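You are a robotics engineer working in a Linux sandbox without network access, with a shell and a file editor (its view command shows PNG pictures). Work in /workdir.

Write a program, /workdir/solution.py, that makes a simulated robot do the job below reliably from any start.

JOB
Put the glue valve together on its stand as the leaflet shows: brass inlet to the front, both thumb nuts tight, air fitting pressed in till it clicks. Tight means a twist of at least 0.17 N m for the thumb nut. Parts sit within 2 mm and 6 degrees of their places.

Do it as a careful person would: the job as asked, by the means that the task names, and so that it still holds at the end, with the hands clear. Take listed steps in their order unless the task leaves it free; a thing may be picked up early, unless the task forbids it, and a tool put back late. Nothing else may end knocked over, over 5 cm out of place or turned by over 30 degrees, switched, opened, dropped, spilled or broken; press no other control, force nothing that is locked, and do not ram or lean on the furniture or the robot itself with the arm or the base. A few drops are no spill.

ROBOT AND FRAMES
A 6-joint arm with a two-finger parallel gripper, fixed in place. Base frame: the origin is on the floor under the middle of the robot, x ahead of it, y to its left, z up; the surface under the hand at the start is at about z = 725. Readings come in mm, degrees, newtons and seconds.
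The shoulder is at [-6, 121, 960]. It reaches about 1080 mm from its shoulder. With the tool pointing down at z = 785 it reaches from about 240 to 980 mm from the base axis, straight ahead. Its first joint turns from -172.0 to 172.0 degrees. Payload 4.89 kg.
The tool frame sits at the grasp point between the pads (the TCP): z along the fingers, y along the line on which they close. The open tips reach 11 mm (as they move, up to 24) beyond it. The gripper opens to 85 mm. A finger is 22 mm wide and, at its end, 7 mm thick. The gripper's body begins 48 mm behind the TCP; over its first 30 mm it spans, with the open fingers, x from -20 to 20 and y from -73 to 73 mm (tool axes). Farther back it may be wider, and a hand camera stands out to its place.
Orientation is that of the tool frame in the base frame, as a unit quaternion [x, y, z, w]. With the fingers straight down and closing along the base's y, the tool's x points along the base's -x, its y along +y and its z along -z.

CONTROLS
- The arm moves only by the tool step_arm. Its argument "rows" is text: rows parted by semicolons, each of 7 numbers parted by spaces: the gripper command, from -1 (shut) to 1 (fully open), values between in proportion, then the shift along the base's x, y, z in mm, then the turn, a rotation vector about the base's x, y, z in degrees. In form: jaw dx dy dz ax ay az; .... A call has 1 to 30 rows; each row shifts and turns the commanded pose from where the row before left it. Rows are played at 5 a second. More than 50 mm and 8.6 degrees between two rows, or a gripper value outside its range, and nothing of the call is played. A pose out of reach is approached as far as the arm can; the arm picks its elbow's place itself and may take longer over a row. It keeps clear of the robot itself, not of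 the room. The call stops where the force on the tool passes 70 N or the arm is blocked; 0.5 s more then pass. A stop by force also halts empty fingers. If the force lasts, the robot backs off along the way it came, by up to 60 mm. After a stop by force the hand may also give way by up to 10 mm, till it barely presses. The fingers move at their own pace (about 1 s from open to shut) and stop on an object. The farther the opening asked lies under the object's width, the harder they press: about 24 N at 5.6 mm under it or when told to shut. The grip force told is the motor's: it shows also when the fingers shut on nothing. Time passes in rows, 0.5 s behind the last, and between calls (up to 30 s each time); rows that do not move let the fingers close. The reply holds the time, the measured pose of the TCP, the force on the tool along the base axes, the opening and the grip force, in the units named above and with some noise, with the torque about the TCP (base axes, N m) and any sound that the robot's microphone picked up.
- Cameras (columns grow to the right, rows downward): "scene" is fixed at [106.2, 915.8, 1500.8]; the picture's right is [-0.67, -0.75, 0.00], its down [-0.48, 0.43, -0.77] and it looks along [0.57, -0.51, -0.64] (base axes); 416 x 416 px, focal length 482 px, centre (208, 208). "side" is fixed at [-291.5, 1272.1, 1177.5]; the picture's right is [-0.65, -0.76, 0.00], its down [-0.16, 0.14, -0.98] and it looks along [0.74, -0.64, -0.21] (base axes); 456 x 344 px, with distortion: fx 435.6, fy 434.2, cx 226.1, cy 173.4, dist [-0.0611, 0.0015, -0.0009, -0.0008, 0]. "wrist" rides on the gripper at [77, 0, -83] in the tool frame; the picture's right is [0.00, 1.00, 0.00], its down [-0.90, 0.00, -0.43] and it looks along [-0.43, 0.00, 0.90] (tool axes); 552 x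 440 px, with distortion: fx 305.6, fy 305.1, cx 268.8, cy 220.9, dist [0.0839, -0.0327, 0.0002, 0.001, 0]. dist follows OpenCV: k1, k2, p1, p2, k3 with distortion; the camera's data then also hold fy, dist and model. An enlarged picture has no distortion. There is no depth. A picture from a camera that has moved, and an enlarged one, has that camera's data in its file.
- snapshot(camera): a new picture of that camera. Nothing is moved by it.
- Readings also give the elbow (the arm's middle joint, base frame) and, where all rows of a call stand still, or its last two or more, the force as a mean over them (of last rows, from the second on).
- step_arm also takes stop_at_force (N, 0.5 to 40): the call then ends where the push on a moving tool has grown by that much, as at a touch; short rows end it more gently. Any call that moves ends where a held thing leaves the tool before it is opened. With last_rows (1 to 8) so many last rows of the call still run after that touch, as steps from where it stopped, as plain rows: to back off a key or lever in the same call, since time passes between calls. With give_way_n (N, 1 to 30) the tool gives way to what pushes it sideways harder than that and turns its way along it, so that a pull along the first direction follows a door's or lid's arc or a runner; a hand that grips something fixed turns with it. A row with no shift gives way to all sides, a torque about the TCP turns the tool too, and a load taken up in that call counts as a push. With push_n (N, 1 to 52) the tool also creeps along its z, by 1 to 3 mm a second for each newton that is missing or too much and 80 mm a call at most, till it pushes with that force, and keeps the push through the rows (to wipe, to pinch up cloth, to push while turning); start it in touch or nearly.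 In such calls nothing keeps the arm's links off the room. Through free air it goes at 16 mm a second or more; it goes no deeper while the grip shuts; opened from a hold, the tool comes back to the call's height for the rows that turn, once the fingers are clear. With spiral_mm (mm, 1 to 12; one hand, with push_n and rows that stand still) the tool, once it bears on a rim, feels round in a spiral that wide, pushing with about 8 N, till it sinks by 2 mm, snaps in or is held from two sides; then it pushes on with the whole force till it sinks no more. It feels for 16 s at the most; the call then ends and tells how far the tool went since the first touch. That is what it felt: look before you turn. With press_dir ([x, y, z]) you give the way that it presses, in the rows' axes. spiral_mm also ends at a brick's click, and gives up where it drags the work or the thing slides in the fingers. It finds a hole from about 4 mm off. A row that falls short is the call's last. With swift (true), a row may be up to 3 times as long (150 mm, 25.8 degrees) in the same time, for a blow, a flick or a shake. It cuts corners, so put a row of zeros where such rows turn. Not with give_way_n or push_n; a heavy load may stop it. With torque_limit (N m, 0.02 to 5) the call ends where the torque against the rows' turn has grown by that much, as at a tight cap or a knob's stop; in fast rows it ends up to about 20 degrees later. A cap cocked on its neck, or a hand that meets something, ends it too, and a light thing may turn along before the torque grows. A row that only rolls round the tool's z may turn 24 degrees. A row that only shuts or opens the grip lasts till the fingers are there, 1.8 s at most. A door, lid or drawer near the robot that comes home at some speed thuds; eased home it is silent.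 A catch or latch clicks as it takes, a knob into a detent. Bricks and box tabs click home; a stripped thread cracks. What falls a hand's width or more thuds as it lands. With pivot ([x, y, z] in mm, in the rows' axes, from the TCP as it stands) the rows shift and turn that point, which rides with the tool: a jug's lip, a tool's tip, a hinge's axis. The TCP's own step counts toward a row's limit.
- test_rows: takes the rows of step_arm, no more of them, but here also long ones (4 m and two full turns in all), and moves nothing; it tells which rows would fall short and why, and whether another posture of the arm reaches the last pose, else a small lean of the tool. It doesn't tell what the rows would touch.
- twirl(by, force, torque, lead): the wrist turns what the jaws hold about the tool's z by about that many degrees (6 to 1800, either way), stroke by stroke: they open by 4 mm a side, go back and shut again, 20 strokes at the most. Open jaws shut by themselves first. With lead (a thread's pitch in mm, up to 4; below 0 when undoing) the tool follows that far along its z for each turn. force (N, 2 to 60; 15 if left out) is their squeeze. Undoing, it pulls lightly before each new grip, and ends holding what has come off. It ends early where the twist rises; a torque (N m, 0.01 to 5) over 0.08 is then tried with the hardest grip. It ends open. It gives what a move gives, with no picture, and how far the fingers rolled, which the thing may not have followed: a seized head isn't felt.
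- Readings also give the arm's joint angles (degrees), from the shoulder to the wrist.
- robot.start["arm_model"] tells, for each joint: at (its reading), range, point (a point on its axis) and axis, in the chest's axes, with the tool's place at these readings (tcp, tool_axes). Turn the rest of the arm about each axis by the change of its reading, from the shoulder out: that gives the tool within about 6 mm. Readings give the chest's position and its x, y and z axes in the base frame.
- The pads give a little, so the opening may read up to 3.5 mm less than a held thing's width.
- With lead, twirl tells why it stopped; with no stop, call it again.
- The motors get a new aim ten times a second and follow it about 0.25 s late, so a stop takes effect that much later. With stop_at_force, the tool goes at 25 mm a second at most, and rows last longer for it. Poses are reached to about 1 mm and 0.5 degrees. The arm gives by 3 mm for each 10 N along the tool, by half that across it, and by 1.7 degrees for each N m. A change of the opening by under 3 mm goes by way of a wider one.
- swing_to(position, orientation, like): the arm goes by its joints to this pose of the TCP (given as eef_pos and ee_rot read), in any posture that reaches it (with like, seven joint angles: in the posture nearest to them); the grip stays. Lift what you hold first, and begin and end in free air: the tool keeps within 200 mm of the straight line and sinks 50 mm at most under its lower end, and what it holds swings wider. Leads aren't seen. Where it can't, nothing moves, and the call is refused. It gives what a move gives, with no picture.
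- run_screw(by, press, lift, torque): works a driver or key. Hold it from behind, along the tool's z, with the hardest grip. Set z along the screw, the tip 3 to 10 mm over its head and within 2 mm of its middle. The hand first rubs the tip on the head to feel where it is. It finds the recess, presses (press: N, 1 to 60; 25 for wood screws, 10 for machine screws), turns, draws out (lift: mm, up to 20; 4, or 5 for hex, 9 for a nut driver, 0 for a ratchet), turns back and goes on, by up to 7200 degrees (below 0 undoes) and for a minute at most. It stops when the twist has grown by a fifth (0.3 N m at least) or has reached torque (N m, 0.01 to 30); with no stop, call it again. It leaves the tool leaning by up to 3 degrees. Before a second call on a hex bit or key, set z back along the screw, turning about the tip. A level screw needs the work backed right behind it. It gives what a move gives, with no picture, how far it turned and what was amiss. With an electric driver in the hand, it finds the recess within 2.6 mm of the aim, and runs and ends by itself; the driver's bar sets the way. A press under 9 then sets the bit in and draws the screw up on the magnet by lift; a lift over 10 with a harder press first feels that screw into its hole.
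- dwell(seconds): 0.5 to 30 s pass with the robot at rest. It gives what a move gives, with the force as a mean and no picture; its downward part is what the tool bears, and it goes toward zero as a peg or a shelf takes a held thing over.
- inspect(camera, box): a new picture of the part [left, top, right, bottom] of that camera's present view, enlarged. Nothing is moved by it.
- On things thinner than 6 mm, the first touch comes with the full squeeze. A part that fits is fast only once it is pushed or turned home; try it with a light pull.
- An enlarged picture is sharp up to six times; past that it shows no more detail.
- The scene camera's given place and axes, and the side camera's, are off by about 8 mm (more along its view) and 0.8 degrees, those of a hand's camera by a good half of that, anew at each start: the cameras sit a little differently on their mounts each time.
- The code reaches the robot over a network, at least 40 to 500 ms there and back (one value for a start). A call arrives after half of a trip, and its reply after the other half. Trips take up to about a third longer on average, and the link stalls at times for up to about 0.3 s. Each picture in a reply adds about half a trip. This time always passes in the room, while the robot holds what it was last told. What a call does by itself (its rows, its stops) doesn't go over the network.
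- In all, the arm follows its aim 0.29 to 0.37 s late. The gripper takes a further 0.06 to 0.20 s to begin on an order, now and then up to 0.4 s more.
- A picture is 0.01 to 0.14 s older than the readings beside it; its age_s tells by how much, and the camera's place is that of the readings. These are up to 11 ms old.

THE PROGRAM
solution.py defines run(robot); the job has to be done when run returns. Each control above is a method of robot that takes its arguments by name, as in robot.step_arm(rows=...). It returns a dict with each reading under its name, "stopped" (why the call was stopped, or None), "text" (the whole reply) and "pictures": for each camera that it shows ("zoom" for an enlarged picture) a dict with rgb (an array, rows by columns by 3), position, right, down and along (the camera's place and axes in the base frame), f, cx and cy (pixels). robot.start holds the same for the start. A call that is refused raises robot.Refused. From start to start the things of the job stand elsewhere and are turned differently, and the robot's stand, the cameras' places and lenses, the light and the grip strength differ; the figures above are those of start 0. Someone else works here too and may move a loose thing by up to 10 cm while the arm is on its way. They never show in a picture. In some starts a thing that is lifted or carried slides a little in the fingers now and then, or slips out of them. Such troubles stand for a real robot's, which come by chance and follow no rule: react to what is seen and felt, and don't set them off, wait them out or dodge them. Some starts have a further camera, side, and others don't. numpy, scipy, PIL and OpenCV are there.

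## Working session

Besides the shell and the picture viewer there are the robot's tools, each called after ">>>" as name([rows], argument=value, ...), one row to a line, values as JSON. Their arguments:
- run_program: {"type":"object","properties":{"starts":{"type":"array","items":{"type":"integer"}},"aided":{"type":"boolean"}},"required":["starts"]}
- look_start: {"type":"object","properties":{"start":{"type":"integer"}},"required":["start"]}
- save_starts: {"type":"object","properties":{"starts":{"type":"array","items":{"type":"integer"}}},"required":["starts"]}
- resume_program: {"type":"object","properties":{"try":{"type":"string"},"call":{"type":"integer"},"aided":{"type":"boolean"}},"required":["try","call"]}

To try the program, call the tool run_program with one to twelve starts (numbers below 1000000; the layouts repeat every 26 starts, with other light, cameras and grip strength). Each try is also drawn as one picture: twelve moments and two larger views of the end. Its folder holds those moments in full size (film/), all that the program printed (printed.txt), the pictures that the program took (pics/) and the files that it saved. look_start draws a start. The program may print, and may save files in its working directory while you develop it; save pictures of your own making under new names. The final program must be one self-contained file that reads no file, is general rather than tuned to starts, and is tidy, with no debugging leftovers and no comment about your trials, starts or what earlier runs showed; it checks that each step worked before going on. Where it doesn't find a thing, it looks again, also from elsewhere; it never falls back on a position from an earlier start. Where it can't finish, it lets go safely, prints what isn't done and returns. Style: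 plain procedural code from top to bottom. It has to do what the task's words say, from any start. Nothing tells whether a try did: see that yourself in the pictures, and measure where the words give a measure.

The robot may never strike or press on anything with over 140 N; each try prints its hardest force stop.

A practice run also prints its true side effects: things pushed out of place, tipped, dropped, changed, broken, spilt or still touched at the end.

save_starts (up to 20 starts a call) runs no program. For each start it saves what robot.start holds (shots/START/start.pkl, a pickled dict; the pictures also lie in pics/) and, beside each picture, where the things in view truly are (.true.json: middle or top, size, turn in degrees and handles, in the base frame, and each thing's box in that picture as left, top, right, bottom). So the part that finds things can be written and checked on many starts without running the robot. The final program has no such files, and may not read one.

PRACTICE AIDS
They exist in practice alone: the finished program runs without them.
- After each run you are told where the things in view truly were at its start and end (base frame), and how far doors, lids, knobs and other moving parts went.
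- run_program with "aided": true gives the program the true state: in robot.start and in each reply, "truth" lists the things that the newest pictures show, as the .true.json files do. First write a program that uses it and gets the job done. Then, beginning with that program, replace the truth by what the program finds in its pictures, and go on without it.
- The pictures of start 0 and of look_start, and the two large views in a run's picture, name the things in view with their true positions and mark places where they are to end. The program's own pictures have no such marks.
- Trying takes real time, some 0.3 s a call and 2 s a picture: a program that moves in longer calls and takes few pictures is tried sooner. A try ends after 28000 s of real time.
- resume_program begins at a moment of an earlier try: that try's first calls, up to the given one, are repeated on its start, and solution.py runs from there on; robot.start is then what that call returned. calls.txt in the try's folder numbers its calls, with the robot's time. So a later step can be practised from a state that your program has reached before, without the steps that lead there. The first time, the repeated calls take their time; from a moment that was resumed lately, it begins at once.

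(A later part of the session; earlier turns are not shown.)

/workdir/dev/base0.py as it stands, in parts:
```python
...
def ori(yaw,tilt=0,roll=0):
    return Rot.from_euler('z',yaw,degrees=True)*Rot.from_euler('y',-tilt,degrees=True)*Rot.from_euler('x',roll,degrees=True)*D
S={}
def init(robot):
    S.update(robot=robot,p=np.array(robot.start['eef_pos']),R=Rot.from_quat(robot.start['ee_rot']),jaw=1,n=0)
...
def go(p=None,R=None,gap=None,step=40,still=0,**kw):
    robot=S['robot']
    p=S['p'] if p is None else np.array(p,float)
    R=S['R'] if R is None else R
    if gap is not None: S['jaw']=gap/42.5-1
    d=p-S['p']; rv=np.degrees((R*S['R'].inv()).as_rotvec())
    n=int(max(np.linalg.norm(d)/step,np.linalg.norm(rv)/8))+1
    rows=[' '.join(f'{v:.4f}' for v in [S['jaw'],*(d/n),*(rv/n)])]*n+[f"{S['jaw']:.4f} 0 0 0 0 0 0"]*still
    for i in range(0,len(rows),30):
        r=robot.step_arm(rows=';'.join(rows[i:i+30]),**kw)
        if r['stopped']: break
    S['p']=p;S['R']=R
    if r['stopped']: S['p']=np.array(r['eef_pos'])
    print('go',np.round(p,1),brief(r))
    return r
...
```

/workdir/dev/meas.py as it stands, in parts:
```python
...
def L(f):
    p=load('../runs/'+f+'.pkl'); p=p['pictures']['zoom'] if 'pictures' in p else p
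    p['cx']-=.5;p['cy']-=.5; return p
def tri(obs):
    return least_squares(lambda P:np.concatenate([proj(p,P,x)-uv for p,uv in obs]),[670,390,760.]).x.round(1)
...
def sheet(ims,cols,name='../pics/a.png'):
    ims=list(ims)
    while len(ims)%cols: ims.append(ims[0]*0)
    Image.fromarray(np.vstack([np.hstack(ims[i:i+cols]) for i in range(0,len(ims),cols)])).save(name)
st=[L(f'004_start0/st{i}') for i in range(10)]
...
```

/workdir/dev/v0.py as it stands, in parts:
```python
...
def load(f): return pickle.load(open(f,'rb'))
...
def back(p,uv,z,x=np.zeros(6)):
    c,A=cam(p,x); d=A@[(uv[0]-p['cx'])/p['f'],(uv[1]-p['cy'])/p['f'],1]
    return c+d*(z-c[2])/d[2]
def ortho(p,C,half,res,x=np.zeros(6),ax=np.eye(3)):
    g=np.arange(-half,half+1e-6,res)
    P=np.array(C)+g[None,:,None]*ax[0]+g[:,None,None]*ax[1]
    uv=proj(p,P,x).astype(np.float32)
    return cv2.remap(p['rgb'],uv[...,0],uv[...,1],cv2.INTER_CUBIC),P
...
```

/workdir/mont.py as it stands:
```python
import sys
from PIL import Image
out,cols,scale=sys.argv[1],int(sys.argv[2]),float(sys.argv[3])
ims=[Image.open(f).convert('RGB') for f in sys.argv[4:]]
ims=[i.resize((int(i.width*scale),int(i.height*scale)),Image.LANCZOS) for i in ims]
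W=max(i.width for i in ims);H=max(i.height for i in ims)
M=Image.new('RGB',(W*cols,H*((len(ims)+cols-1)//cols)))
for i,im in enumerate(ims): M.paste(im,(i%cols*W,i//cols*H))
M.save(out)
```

View /workdir/pics/a.png

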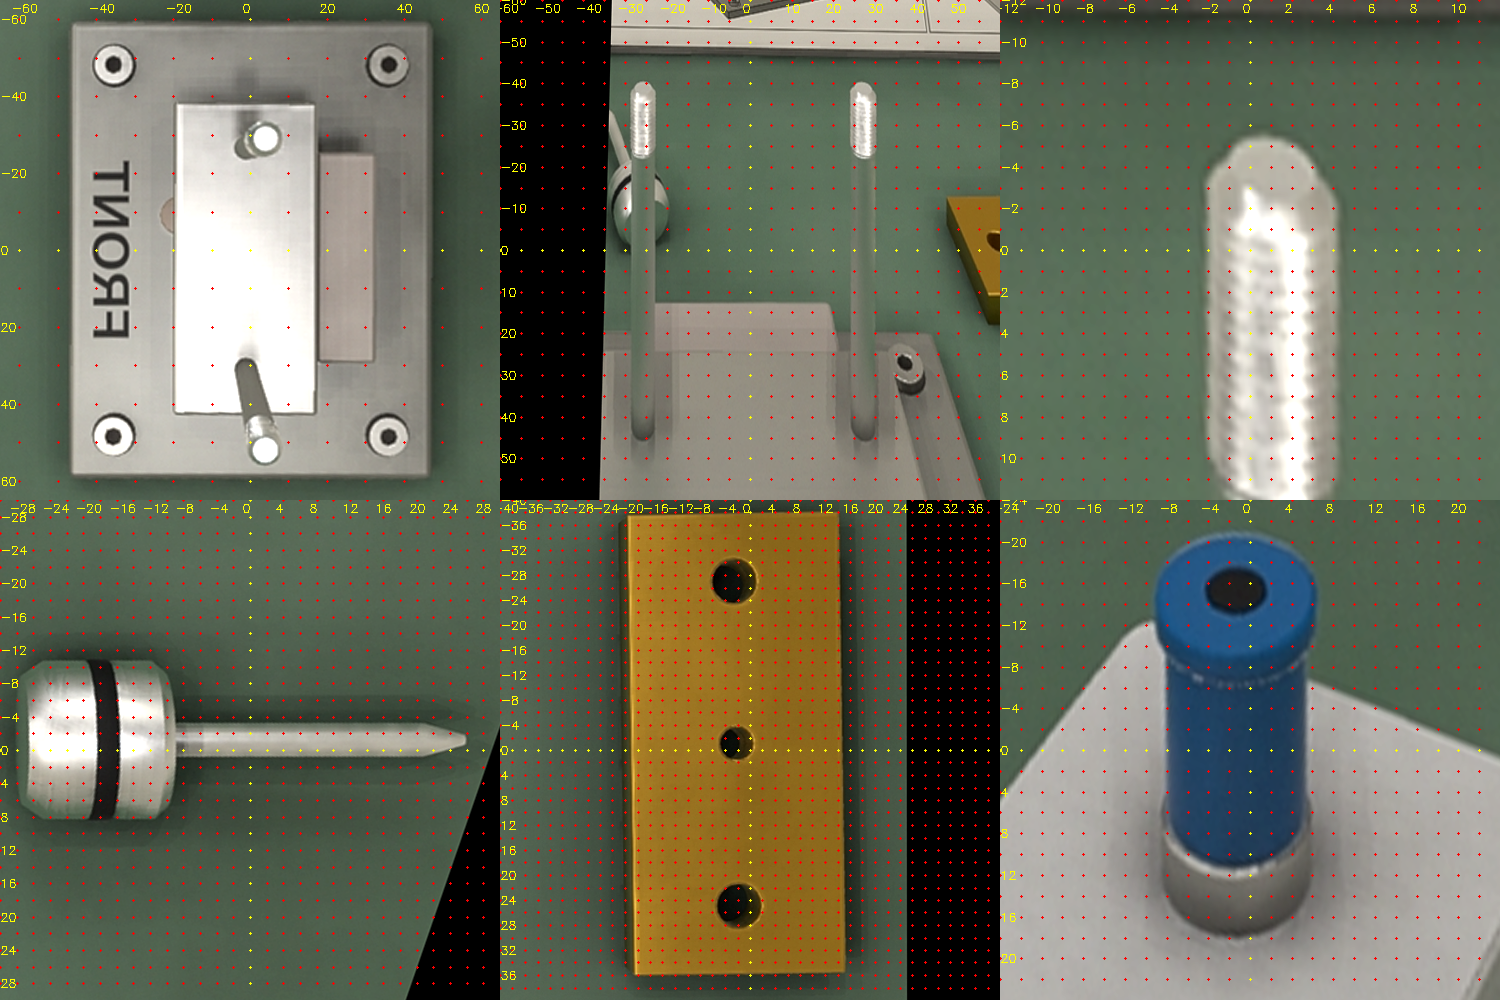

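```bash
cd /workdir; python3 mont.py pics/a.png 6 0.6 $(for i in $(seq 0 25); do echo shots/$i/pics/000_side.png; done); cd dev; cat > m2.py <<'E'
from meas import *
m=lambda i,u,v:(st[i],np.array([u-414*(i%4),v-332*(i//4)])/.75)
print('tips',tri([m(6,1019,458),m(2,1019,88.5),m(5,662,509),m(9,593,851)]),tri([m(6,1148,459),m(2,1147,88.5),m(5,566,590),m(9,524,738)]))
lf=L('003_start0/leaf_scene')
for uv,z in (((680,408),725),((957,247),725),((591,323),725),((556,144),991),((876,17),991)): print(back(lf,(uv[0]-552,uv[1]),z).round())
f=L('004_start0/full')
for uv in ((890,760),(948,758),(911,856),(951,855)): print('holder',back(f,np.array([uv[0]-828,uv[1]-664])/.75,765,x).round())
ims=[]
import json
for s in range(26):
    p=load(f'../shots/{s}/start.pkl')['pictures']['scene']
    T=[t for t in json.load(open(f'../shots/{s}/pics/000_scene.true.json'))['things'] if t['name']=='air fitting'][0]['centre']
    im,P=ortho(p,[T[0]-40,T[1]+140,725],560,4); im=np.ascontiguousarray(im[:280,:280])
    for y in (-205,205): cv2.circle(im,(int((560+190)/4),int((560+y)/4)),2,(255,0,0),-1)
    ims.append(im)
sheet(ims,6,'../pics/b.png')
E
python3 m2.py
```

```text
tips [668.6 362.7 840.8] [668.4 414.8 841.9]
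[829. 590. 725.]
[839. 165. 725.]
[1019.  593.  725.]
[972. 598. 991.]
[988. 171. 991.]
holder [619. 227. 765.]
holder [617. 286. 765.]
holder [734. 224. 765.]
holder [733. 273. 765.]
```

View /workdir/pics/a.png

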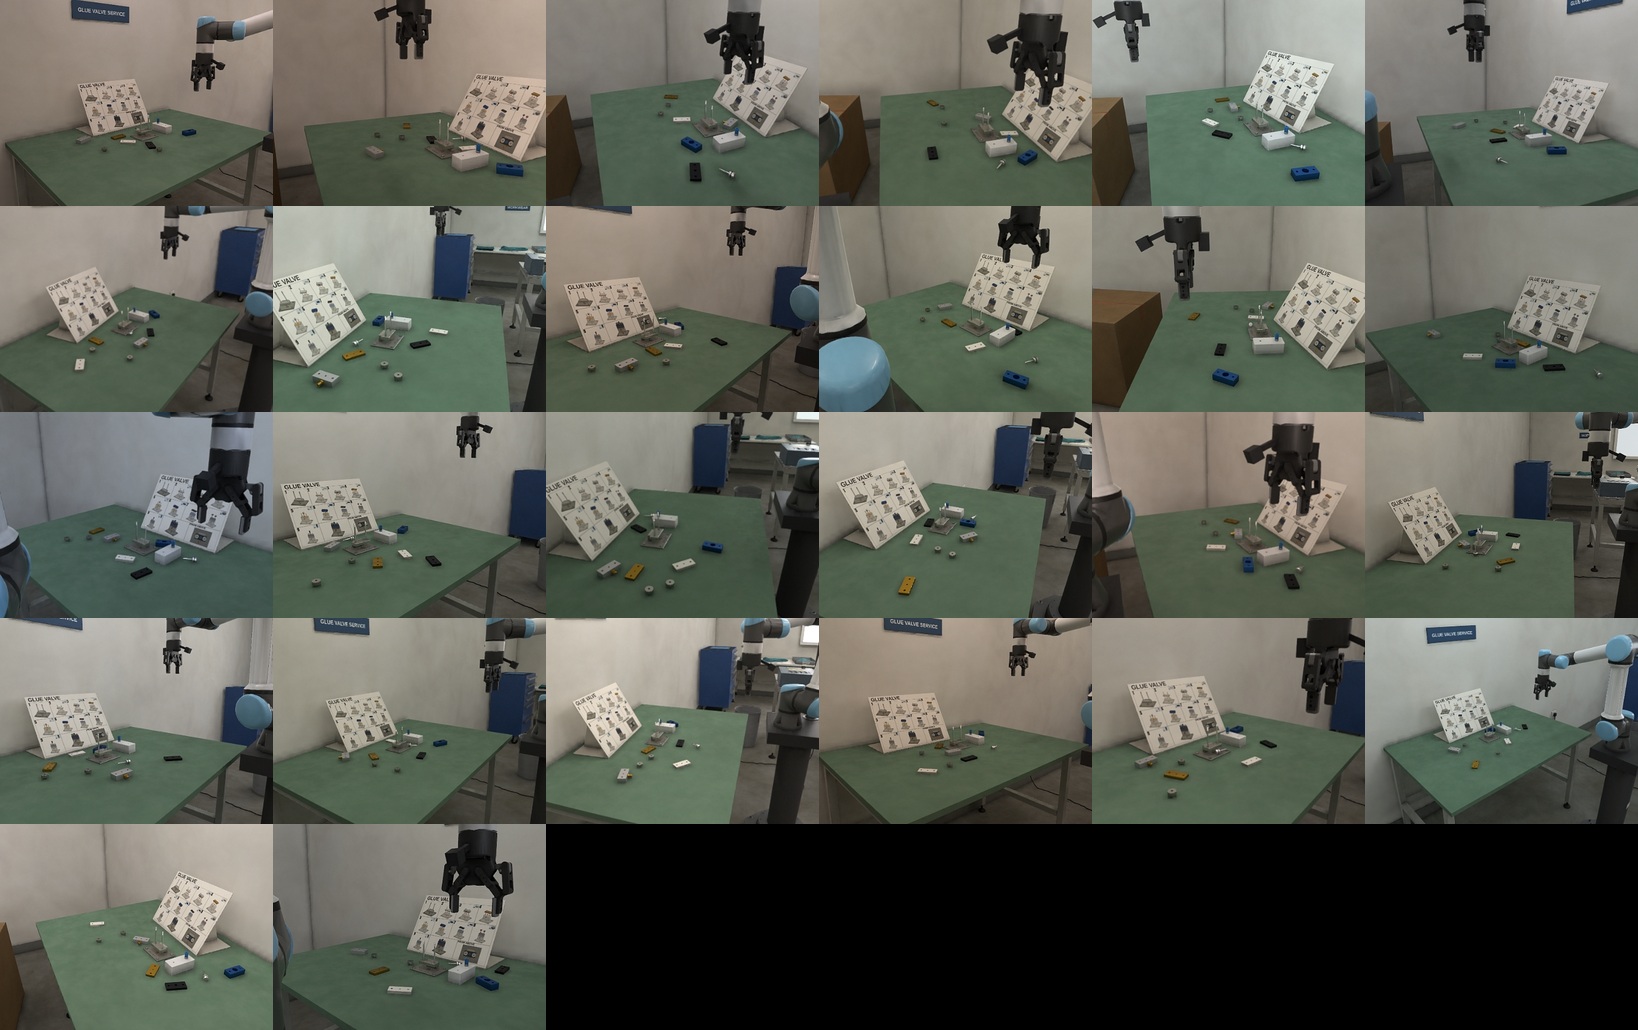

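View /workdir/pics/b.png

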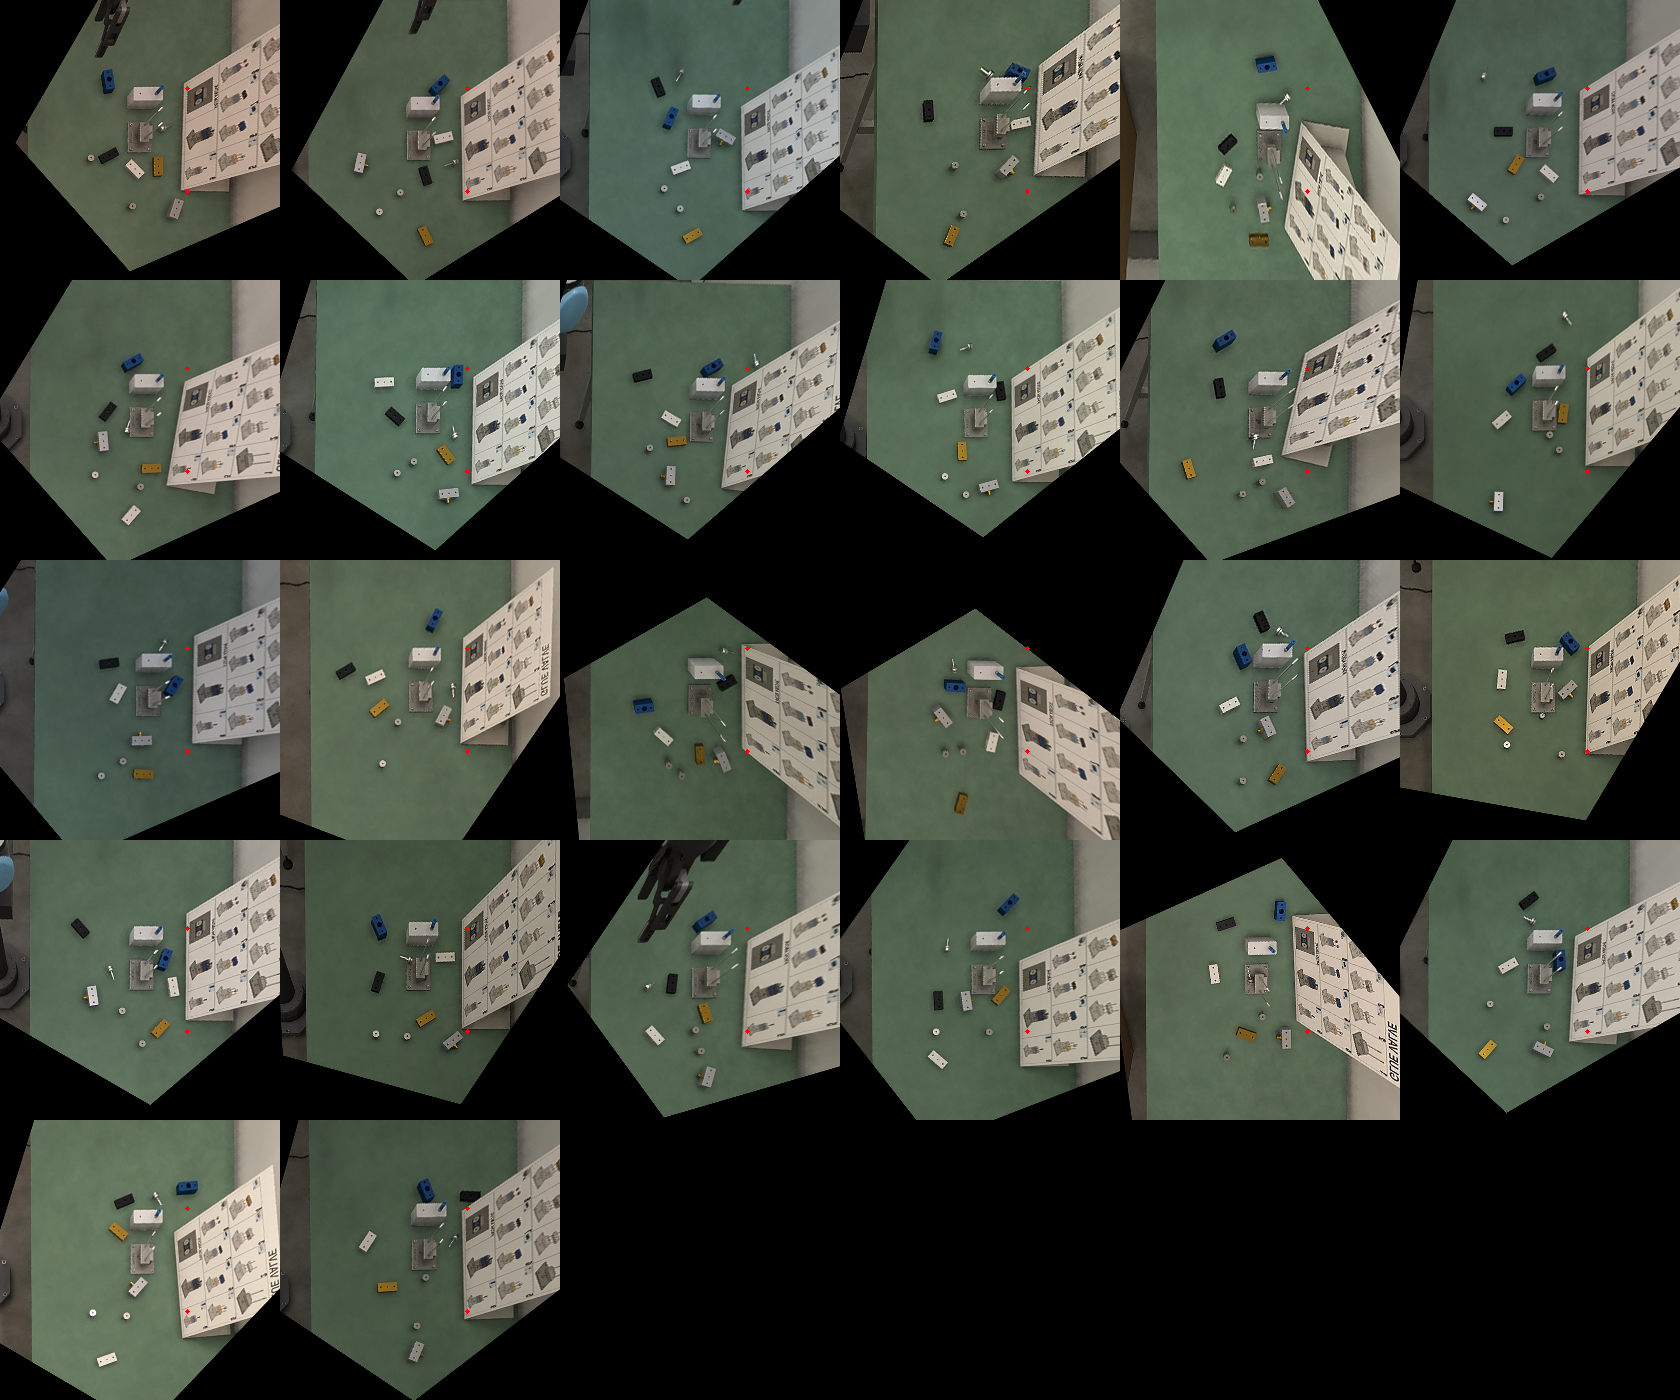

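```bash
cd /workdir; cat dev/base0.py > solution.py; cat >> solution.py <<'E'
import json
def run(robot):
    init(robot)
    sc=robot.start['pictures']['scene']
    aim=sc['position']+sc['along']*(725-sc['position'][2])/sc['along'][2]
    az0=np.degrees(np.arctan2(aim[1],aim[0]-60))
    T={}
    for t in robot.start['truth']: T[t['name']+str(t['centre'])]=t
    json.dump(list(T.values()),open('truth.json','w'))
    go([*S['p'][:2],1060])
    az0_=22
    k=0
    for rc,tilt,azs in ((420,-10,(-42,0,42)),(570,0,(30,0,-30)),(785,5,(-33,-11,11,33))):
        for a in azs:
            a=a+az0_
            R=ori(a,tilt)
            c=np.array([60+rc*np.cos(np.radians(a)),rc*np.sin(np.radians(a)),1120])
            go(c-R.apply([77,0,-83]),R,still=1)
            r=robot.inspect(camera='wrist',box=[100,0,440,268])
            pickle.dump(r['pictures']['zoom'],open(f's{k}.pkl','wb'));k+=1
    print(' '*3000);print('aim',aim.round(),round(az0))
E
sed -i "s/^    print('go',np.round(p,1),brief(r))/    if r['stopped'] or S.get('v'): print('go',np.round(p,1),brief(r))/; s/print(' '\*3000);//" solution.py
```

```text
(no output)
```

>>> run_program(starts=[0,2,3,4,6,7,8,10,12,17,19,22], aided=true)

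```text
start 0: the program ran to its end; ended at 32 s after 21 calls; force stops 0; side effects: none; picture: runs/007_start0/film.png
truly, at the start (base frame, mm): seat plate middle [651.0, 517.0, 730.0], turned 46.0 degrees; glue chamber middle [816.0, 680.0, 735.0], turned 109.0 degrees; gland plate middle [744.0, 506.0, 730.0], turned 89.0 degrees; air cylinder middle [543.0, 177.0, 736.0], turned -99.0 degrees; cylinder cover middle [550.0, 462.0, 730.0], turned 153.0 degrees; piston needle middle [775.0, 354.0, 734.0], turned -109.0 degrees; thumb nut middle [638.0, 665.0, 733.0], turned -37.0 degrees; thumb nut middle [475.0, 475.0, 733.0], turned -33.0 degrees; air fitting middle [710.0, 250.0, 774.0], turned 0.0 degrees
truly, at the end (base frame, mm): seat plate middle [651.0, 517.0, 730.0], turned 46.0 degrees; glue chamber middle [816.0, 680.0, 735.0], turned 109.0 degrees; gland plate middle [744.0, 506.0, 730.0], turned 89.0 degrees; air cylinder middle [543.0, 177.0, 736.0], turned -99.0 degrees; cylinder cover middle [550.0, 462.0, 730.0], turned 153.0 degrees; piston needle middle [775.0, 354.0, 734.0], turned -109.0 degrees; thumb nut middle [638.0, 665.0, 733.0], turned -37.0 degrees; thumb nut middle [475.0, 475.0, 733.0], turned -33.0 degrees; air fitting middle [710.0, 250.0, 774.0], turned 0.0 degrees
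aim [797. 301. 725.] 22

start 2: the program ran to its end; ended at 28 s after 21 calls; force stops 0; side effects: none; picture: runs/007_start2/film.png
truly, at the start (base frame, mm): seat plate middle [596.0, 493.0, 730.0], turned -20.0 degrees; glue chamber middle [766.0, 381.0, 735.0], turned -150.0 degrees; gland plate middle [645.0, 765.0, 730.0], turned -30.0 degrees; air cylinder middle [552.0, 297.0, 736.0], turned -68.0 degrees; cylinder cover middle [505.0, 167.0, 730.0], turned 67.0 degrees; piston needle middle [590.0, 123.0, 734.0], turned 30.0 degrees; thumb nut middle [592.0, 660.0, 733.0], turned -4.0 degrees; thumb nut middle [527.0, 581.0, 733.0], turned -135.0 degrees; air fitting middle [710.0, 250.0, 774.0], turned 0.0 degrees
truly, at the end (base frame, mm): seat plate middle [596.0, 493.0, 730.0], turned -20.0 degrees; glue chamber middle [766.0, 381.0, 735.0], turned -150.0 degrees; gland plate middle [645.0, 765.0, 730.0], turned -30.0 degrees; air cylinder middle [552.0, 297.0, 736.0], turned -68.0 degrees; cylinder cover middle [505.0, 167.0, 730.0], turned 67.0 degrees; piston needle middle [590.0, 123.0, 734.0], turned 30.0 degrees; thumb nut middle [592.0, 660.0, 733.0], turned -4.0 degrees; thumb nut middle [527.0, 581.0, 733.0], turned -135.0 degrees; air fitting middle [710.0, 250.0, 774.0], turned 0.0 degrees
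aim [604. 301. 725.] 29

start 3: the program ran to its end; ended at 31 s after 21 calls; force stops 0; side effects: none; picture: runs/007_start3/film.png
truly, at the start (base frame, mm): seat plate middle [771.0, 408.0, 730.0], turned 168.0 degrees; glue chamber middle [725.0, 584.0, 735.0], turned 132.0 degrees; gland plate middle [516.0, 836.0, 730.0], turned 112.0 degrees; air cylinder middle [752.0, 224.0, 736.0], turned 23.0 degrees; cylinder cover middle [424.0, 353.0, 730.0], turned 86.0 degrees; piston needle middle [638.0, 214.0, 734.0], turned 128.0 degrees; thumb nut middle [553.0, 757.0, 733.0], turned 18.0 degrees; thumb nut middle [520.0, 571.0, 733.0], turned 47.0 degrees; air fitting middle [710.0, 300.0, 774.0], turned 0.0 degrees
truly, at the end (base frame, mm): seat plate middle [771.0, 408.0, 730.0], turned 168.0 degrees; glue chamber middle [725.0, 584.0, 735.0], turned 132.0 degrees; gland plate middle [516.0, 836.0, 730.0], turned 112.0 degrees; air cylinder middle [752.0, 224.0, 736.0], turned 23.0 degrees; cylinder cover middle [424.0, 353.0, 730.0], turned 86.0 degrees; piston needle middle [638.0, 214.0, 734.0], turned 128.0 degrees; thumb nut middle [553.0, 757.0, 733.0], turned 18.0 degrees; thumb nut middle [520.0, 571.0, 733.0], turned 47.0 degrees; air fitting middle [710.0, 300.0, 774.0], turned 0.0 degrees
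aim [644. 252. 725.] 23

start 4: the program ran to its end; ended at 29 s after 21 calls; force stops 0; side effects: none; picture: runs/007_start4/film.png
truly, at the start (base frame, mm): seat plate middle [592.0, 549.0, 730.0], turned 119.0 degrees; glue chamber middle [751.0, 674.0, 735.0], turned 81.0 degrees; gland plate middle [727.0, 806.0, 730.0], turned 0.0 degrees; air cylinder middle [762.0, 110.0, 736.0], turned 170.0 degrees; cylinder cover middle [609.0, 431.0, 730.0], turned -44.0 degrees; piston needle middle [832.0, 251.0, 734.0], turned 45.0 degrees; thumb nut middle [625.0, 676.0, 733.0], turned 21.0 degrees; thumb nut middle [730.0, 543.0, 733.0], turned -36.0 degrees; air fitting middle [810.0, 300.0, 774.0], turned 0.0 degrees
truly, at the end (base frame, mm): seat plate middle [592.0, 549.0, 730.0], turned 119.0 degrees; glue chamber middle [751.0, 674.0, 735.0], turned 81.0 degrees; gland plate middle [727.0, 806.0, 730.0], turned 0.0 degrees; air cylinder middle [762.0, 110.0, 736.0], turned 170.0 degrees; cylinder cover middle [609.0, 431.0, 730.0], turned -44.0 degrees; piston needle middle [832.0, 251.0, 734.0], turned 45.0 degrees; thumb nut middle [625.0, 676.0, 733.0], turned 21.0 degrees; thumb nut middle [730.0, 543.0, 733.0], turned -36.0 degrees; air fitting middle [810.0, 300.0, 774.0], turned 0.0 degrees
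aim [648. 650. 725.] 48

start 6: the program ran to its end; ended at 29 s after 21 calls; force stops 0; side effects: none; picture: runs/007_start6/film.png
truly, at the start (base frame, mm): seat plate middle [627.0, 711.0, 730.0], turned -49.0 degrees; glue chamber middle [505.0, 423.0, 735.0], turned -94.0 degrees; gland plate middle [707.0, 526.0, 730.0], turned 178.0 degrees; air cylinder middle [632.0, 110.0, 736.0], turned 151.0 degrees; cylinder cover middle [537.0, 300.0, 730.0], turned -52.0 degrees; piston needle middle [615.0, 361.0, 734.0], turned -163.0 degrees; thumb nut middle [660.0, 599.0, 733.0], turned 6.0 degrees; thumb nut middle [483.0, 553.0, 733.0], turned -119.0 degrees; air fitting middle [710.0, 200.0, 774.0], turned 0.0 degrees
truly, at the end (base frame, mm): seat plate middle [627.0, 711.0, 730.0], turned -49.0 degrees; glue chamber middle [505.0, 423.0, 735.0], turned -94.0 degrees; gland plate middle [707.0, 526.0, 730.0], turned 178.0 degrees; air cylinder middle [632.0, 110.0, 736.0], turned 151.0 degrees; cylinder cover middle [537.0, 300.0, 730.0], turned -52.0 degrees; piston needle middle [615.0, 361.0, 734.0], turned -163.0 degrees; thumb nut middle [660.0, 599.0, 733.0], turned 6.0 degrees; thumb nut middle [483.0, 553.0, 733.0], turned -119.0 degrees; air fitting middle [710.0, 200.0, 774.0], turned 0.0 degrees
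aim [675. 309. 725.] 27

start 7: the program ran to its end; ended at 31 s after 21 calls; force stops 0; side effects: none; picture: runs/007_start7/film.png
truly, at the start (base frame, mm): seat plate middle [547.0, 302.0, 730.0], turned -3.0 degrees; glue chamber middle [799.0, 751.0, 735.0], turned 173.0 degrees; gland plate middle [793.0, 584.0, 730.0], turned 53.0 degrees; air cylinder middle [829.0, 283.0, 736.0], turned 91.0 degrees; cylinder cover middle [592.0, 433.0, 730.0], turned -139.0 degrees; piston needle middle [821.0, 496.0, 734.0], turned 166.0 degrees; thumb nut middle [599.0, 662.0, 733.0], turned -3.0 degrees; thumb nut middle [663.0, 617.0, 733.0], turned -146.0 degrees; air fitting middle [760.0, 300.0, 774.0], turned 0.0 degrees
truly, at the end (base frame, mm): seat plate middle [547.0, 302.0, 730.0], turned -3.0 degrees; glue chamber middle [799.0, 751.0, 735.0], turned 173.0 degrees; gland plate middle [793.0, 584.0, 730.0], turned 53.0 degrees; air cylinder middle [829.0, 283.0, 736.0], turned 91.0 degrees; cylinder cover middle [592.0, 433.0, 730.0], turned -139.0 degrees; piston needle middle [821.0, 496.0, 734.0], turned 166.0 degrees; thumb nut middle [599.0, 662.0, 733.0], turned -3.0 degrees; thumb nut middle [663.0, 617.0, 733.0], turned -146.0 degrees; air fitting middle [760.0, 300.0, 774.0], turned 0.0 degrees
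aim [768. 209. 725.] 16

start 8: the program ran to its end; ended at 34 s after 21 calls; force stops 0; side effects: none; picture: runs/007_start8/film.png
truly, at the start (base frame, mm): seat plate middle [596.0, 313.0, 730.0], turned 30.0 degrees; glue chamber middle [581.0, 547.0, 735.0], turned -88.0 degrees; gland plate middle [620.0, 402.0, 730.0], turned 173.0 degrees; air cylinder middle [756.0, 107.0, 736.0], turned -30.0 degrees; cylinder cover middle [481.0, 137.0, 730.0], turned 165.0 degrees; piston needle middle [934.0, 68.0, 734.0], turned 168.0 degrees; thumb nut middle [657.0, 642.0, 733.0], turned 95.0 degrees; thumb nut middle [509.0, 436.0, 733.0], turned 12.0 degrees; air fitting middle [760.0, 200.0, 774.0], turned 0.0 degrees
truly, at the end (base frame, mm): seat plate middle [596.0, 313.0, 730.0], turned 30.0 degrees; glue chamber middle [581.0, 547.0, 735.0], turned -88.0 degrees; gland plate middle [620.0, 402.0, 730.0], turned 173.0 degrees; air cylinder middle [756.0, 107.0, 736.0], turned -30.0 degrees; cylinder cover middle [481.0, 137.0, 730.0], turned 165.0 degrees; piston needle middle [934.0, 68.0, 734.0], turned 168.0 degrees; thumb nut middle [657.0, 642.0, 733.0], turned 95.0 degrees; thumb nut middle [509.0, 436.0, 733.0], turned 12.0 degrees; air fitting middle [760.0, 200.0, 774.0], turned 0.0 degrees
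aim [675.  76. 725.] 7

start 10: the program ran to its end; ended at 34 s after 21 calls; force stops 0; side effects: none; picture: runs/007_start10/film.png
truly, at the start (base frame, mm): seat plate middle [829.0, 394.0, 730.0], turned -13.0 degrees; glue chamber middle [921.0, 537.0, 735.0], turned 57.0 degrees; gland plate middle [534.0, 430.0, 730.0], turned 72.0 degrees; air cylinder middle [666.0, -74.0, 736.0], turned -31.0 degrees; cylinder cover middle [655.0, 106.0, 730.0], turned 80.0 degrees; piston needle middle [793.0, 323.0, 734.0], turned -6.0 degrees; thumb nut middle [744.0, 530.0, 733.0], turned 36.0 degrees; thumb nut middle [821.0, 481.0, 733.0], turned 3.0 degrees; air fitting middle [860.0, 100.0, 774.0], turned 0.0 degrees
truly, at the end (base frame, mm): seat plate middle [829.0, 394.0, 730.0], turned -13.0 degrees; glue chamber middle [921.0, 537.0, 735.0], turned 57.0 degrees; gland plate middle [534.0, 430.0, 730.0], turned 72.0 degrees; air cylinder middle [666.0, -74.0, 736.0], turned -31.0 degrees; cylinder cover middle [655.0, 106.0, 730.0], turned 80.0 degrees; piston needle middle [793.0, 323.0, 734.0], turned -6.0 degrees; thumb nut middle [744.0, 530.0, 733.0], turned 36.0 degrees; thumb nut middle [821.0, 481.0, 733.0], turned 3.0 degrees; air fitting middle [860.0, 100.0, 774.0], turned 0.0 degrees
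aim [851. 123. 725.] 9

start 12: the program ran to its end; ended at 31 s after 21 calls; force stops 0; side effects: none; picture: runs/007_start12/film.png
truly, at the start (base frame, mm): seat plate middle [653.0, 313.0, 730.0], turned -61.0 degrees; glue chamber middle [739.0, 488.0, 735.0], turned -2.0 degrees; gland plate middle [752.0, 626.0, 730.0], turned -178.0 degrees; air cylinder middle [862.0, 285.0, 736.0], turned -59.0 degrees; cylinder cover middle [619.0, 192.0, 730.0], turned 172.0 degrees; piston needle middle [824.0, 126.0, 734.0], turned 32.0 degrees; thumb nut middle [587.0, 634.0, 733.0], turned 92.0 degrees; thumb nut middle [669.0, 577.0, 733.0], turned 49.0 degrees; air fitting middle [810.0, 200.0, 774.0], turned 0.0 degrees
truly, at the end (base frame, mm): seat plate middle [653.0, 313.0, 730.0], turned -61.0 degrees; glue chamber middle [739.0, 488.0, 735.0], turned -2.0 degrees; gland plate middle [752.0, 626.0, 730.0], turned -178.0 degrees; air cylinder middle [862.0, 285.0, 736.0], turned -59.0 degrees; cylinder cover middle [619.0, 192.0, 730.0], turned 172.0 degrees; piston needle middle [824.0, 126.0, 734.0], turned 32.0 degrees; thumb nut middle [587.0, 634.0, 733.0], turned 92.0 degrees; thumb nut middle [669.0, 577.0, 733.0], turned 49.0 degrees; air fitting middle [810.0, 200.0, 774.0], turned 0.0 degrees
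aim [635. 300. 725.] 28

start 17: the program ran to its end; ended at 38 s after 21 calls; force stops 0; side effects: none; picture: runs/007_start17/film.png
truly, at the start (base frame, mm): seat plate middle [658.0, 322.0, 730.0], turned -85.0 degrees; glue chamber middle [918.0, 376.0, 735.0], turned 137.0 degrees; gland plate middle [666.0, 499.0, 730.0], turned 41.0 degrees; air cylinder middle [921.0, 186.0, 736.0], turned 50.0 degrees; cylinder cover middle [708.0, 155.0, 730.0], turned 167.0 degrees; piston needle middle [816.0, 468.0, 751.0], turned 158.0 degrees; thumb nut middle [893.0, 618.0, 733.0], turned 177.0 degrees; thumb nut middle [679.0, 580.0, 733.0], turned 122.0 degrees; air fitting middle [860.0, 250.0, 774.0], turned 0.0 degrees
truly, at the end (base frame, mm): seat plate middle [658.0, 322.0, 730.0], turned -85.0 degrees; glue chamber middle [918.0, 376.0, 735.0], turned 137.0 degrees; gland plate middle [666.0, 499.0, 730.0], turned 41.0 degrees; air cylinder middle [921.0, 186.0, 736.0], turned 50.0 degrees; cylinder cover middle [708.0, 155.0, 730.0], turned 167.0 degrees; piston needle middle [816.0, 468.0, 751.0], turned 158.0 degrees; thumb nut middle [893.0, 618.0, 733.0], turned 177.0 degrees; thumb nut middle [679.0, 580.0, 733.0], turned 122.0 degrees; air fitting middle [860.0, 250.0, 774.0], turned 0.0 degrees
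aim [674. 247. 725.] 22

start 19: the program ran to its end; ended at 31 s after 21 calls; force stops 0; side effects: none; picture: runs/007_start19/film.png
truly, at the start (base frame, mm): seat plate middle [825.0, 326.0, 730.0], turned -3.0 degrees; glue chamber middle [857.0, 660.0, 735.0], turned 141.0 degrees; gland plate middle [751.0, 562.0, 730.0], turned -32.0 degrees; air cylinder middle [568.0, 215.0, 736.0], turned 67.0 degrees; cylinder cover middle [562.0, 419.0, 730.0], turned -72.0 degrees; piston needle middle [671.0, 338.0, 740.0], turned 112.0 degrees; thumb nut middle [553.0, 625.0, 733.0], turned -11.0 degrees; thumb nut middle [675.0, 635.0, 733.0], turned -30.0 degrees; air fitting middle [760.0, 250.0, 774.0], turned 0.0 degrees
truly, at the end (base frame, mm): seat plate middle [825.0, 326.0, 730.0], turned -3.0 degrees; glue chamber middle [857.0, 660.0, 735.0], turned 141.0 degrees; gland plate middle [751.0, 562.0, 730.0], turned -32.0 degrees; air cylinder middle [568.0, 215.0, 736.0], turned 67.0 degrees; cylinder cover middle [562.0, 419.0, 730.0], turned -72.0 degrees; piston needle middle [671.0, 338.0, 740.0], turned 112.0 degrees; thumb nut middle [553.0, 625.0, 733.0], turned -11.0 degrees; thumb nut middle [675.0, 635.0, 733.0], turned -30.0 degrees; air fitting middle [760.0, 250.0, 774.0], turned 0.0 degrees
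aim [663. 281. 725.] 25

start 22: the program ran to its end; ended at 38 s after 21 calls; force stops 0; side effects: none; picture: runs/007_start22/film.png
truly, at the start (base frame, mm): seat plate middle [651.0, 214.0, 730.0], turned 82.0 degrees; glue chamber middle [924.0, 469.0, 735.0], turned -90.0 degrees; gland plate middle [779.0, 458.0, 730.0], turned 20.0 degrees; air cylinder middle [913.0, -34.0, 736.0], turned 94.0 degrees; cylinder cover middle [699.0, 19.0, 730.0], turned 163.0 degrees; piston needle middle [790.0, 223.0, 740.0], turned 167.0 degrees; thumb nut middle [698.0, 539.0, 733.0], turned 118.0 degrees; thumb nut middle [840.0, 383.0, 733.0], turned -138.0 degrees; air fitting middle [860.0, 100.0, 774.0], turned 0.0 degrees
truly, at the end (base frame, mm): seat plate middle [651.0, 214.0, 730.0], turned 82.0 degrees; glue chamber middle [924.0, 469.0, 735.0], turned -90.0 degrees; gland plate middle [779.0, 458.0, 730.0], turned 20.0 degrees; air cylinder middle [913.0, -34.0, 736.0], turned 94.0 degrees; cylinder cover middle [699.0, 19.0, 730.0], turned 163.0 degrees; piston needle middle [790.0, 223.0, 740.0], turned 167.0 degrees; thumb nut middle [698.0, 539.0, 733.0], turned 118.0 degrees; thumb nut middle [840.0, 383.0, 733.0], turned -138.0 degrees; air fitting middle [860.0, 100.0, 774.0], turned 0.0 degrees
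aim [756. 353. 725.] 27
```

```bash
cd /workdir; ls runs; du -sh runs
```

```text
003_start0
004_start0
006_start0
007_start0
007_start10
007_start12
007_start17
007_start19
007_start2
007_start22
007_start3
007_start4
007_start6
007_start7
007_start8
224M	runs
```

```bash
cd /workdir; python3 mont.py pics/a.png 5 0.6 runs/007_start22/pics/0*zoom.png runs/007_start12/pics/0*zoom.png
```

```text
(no output)
```

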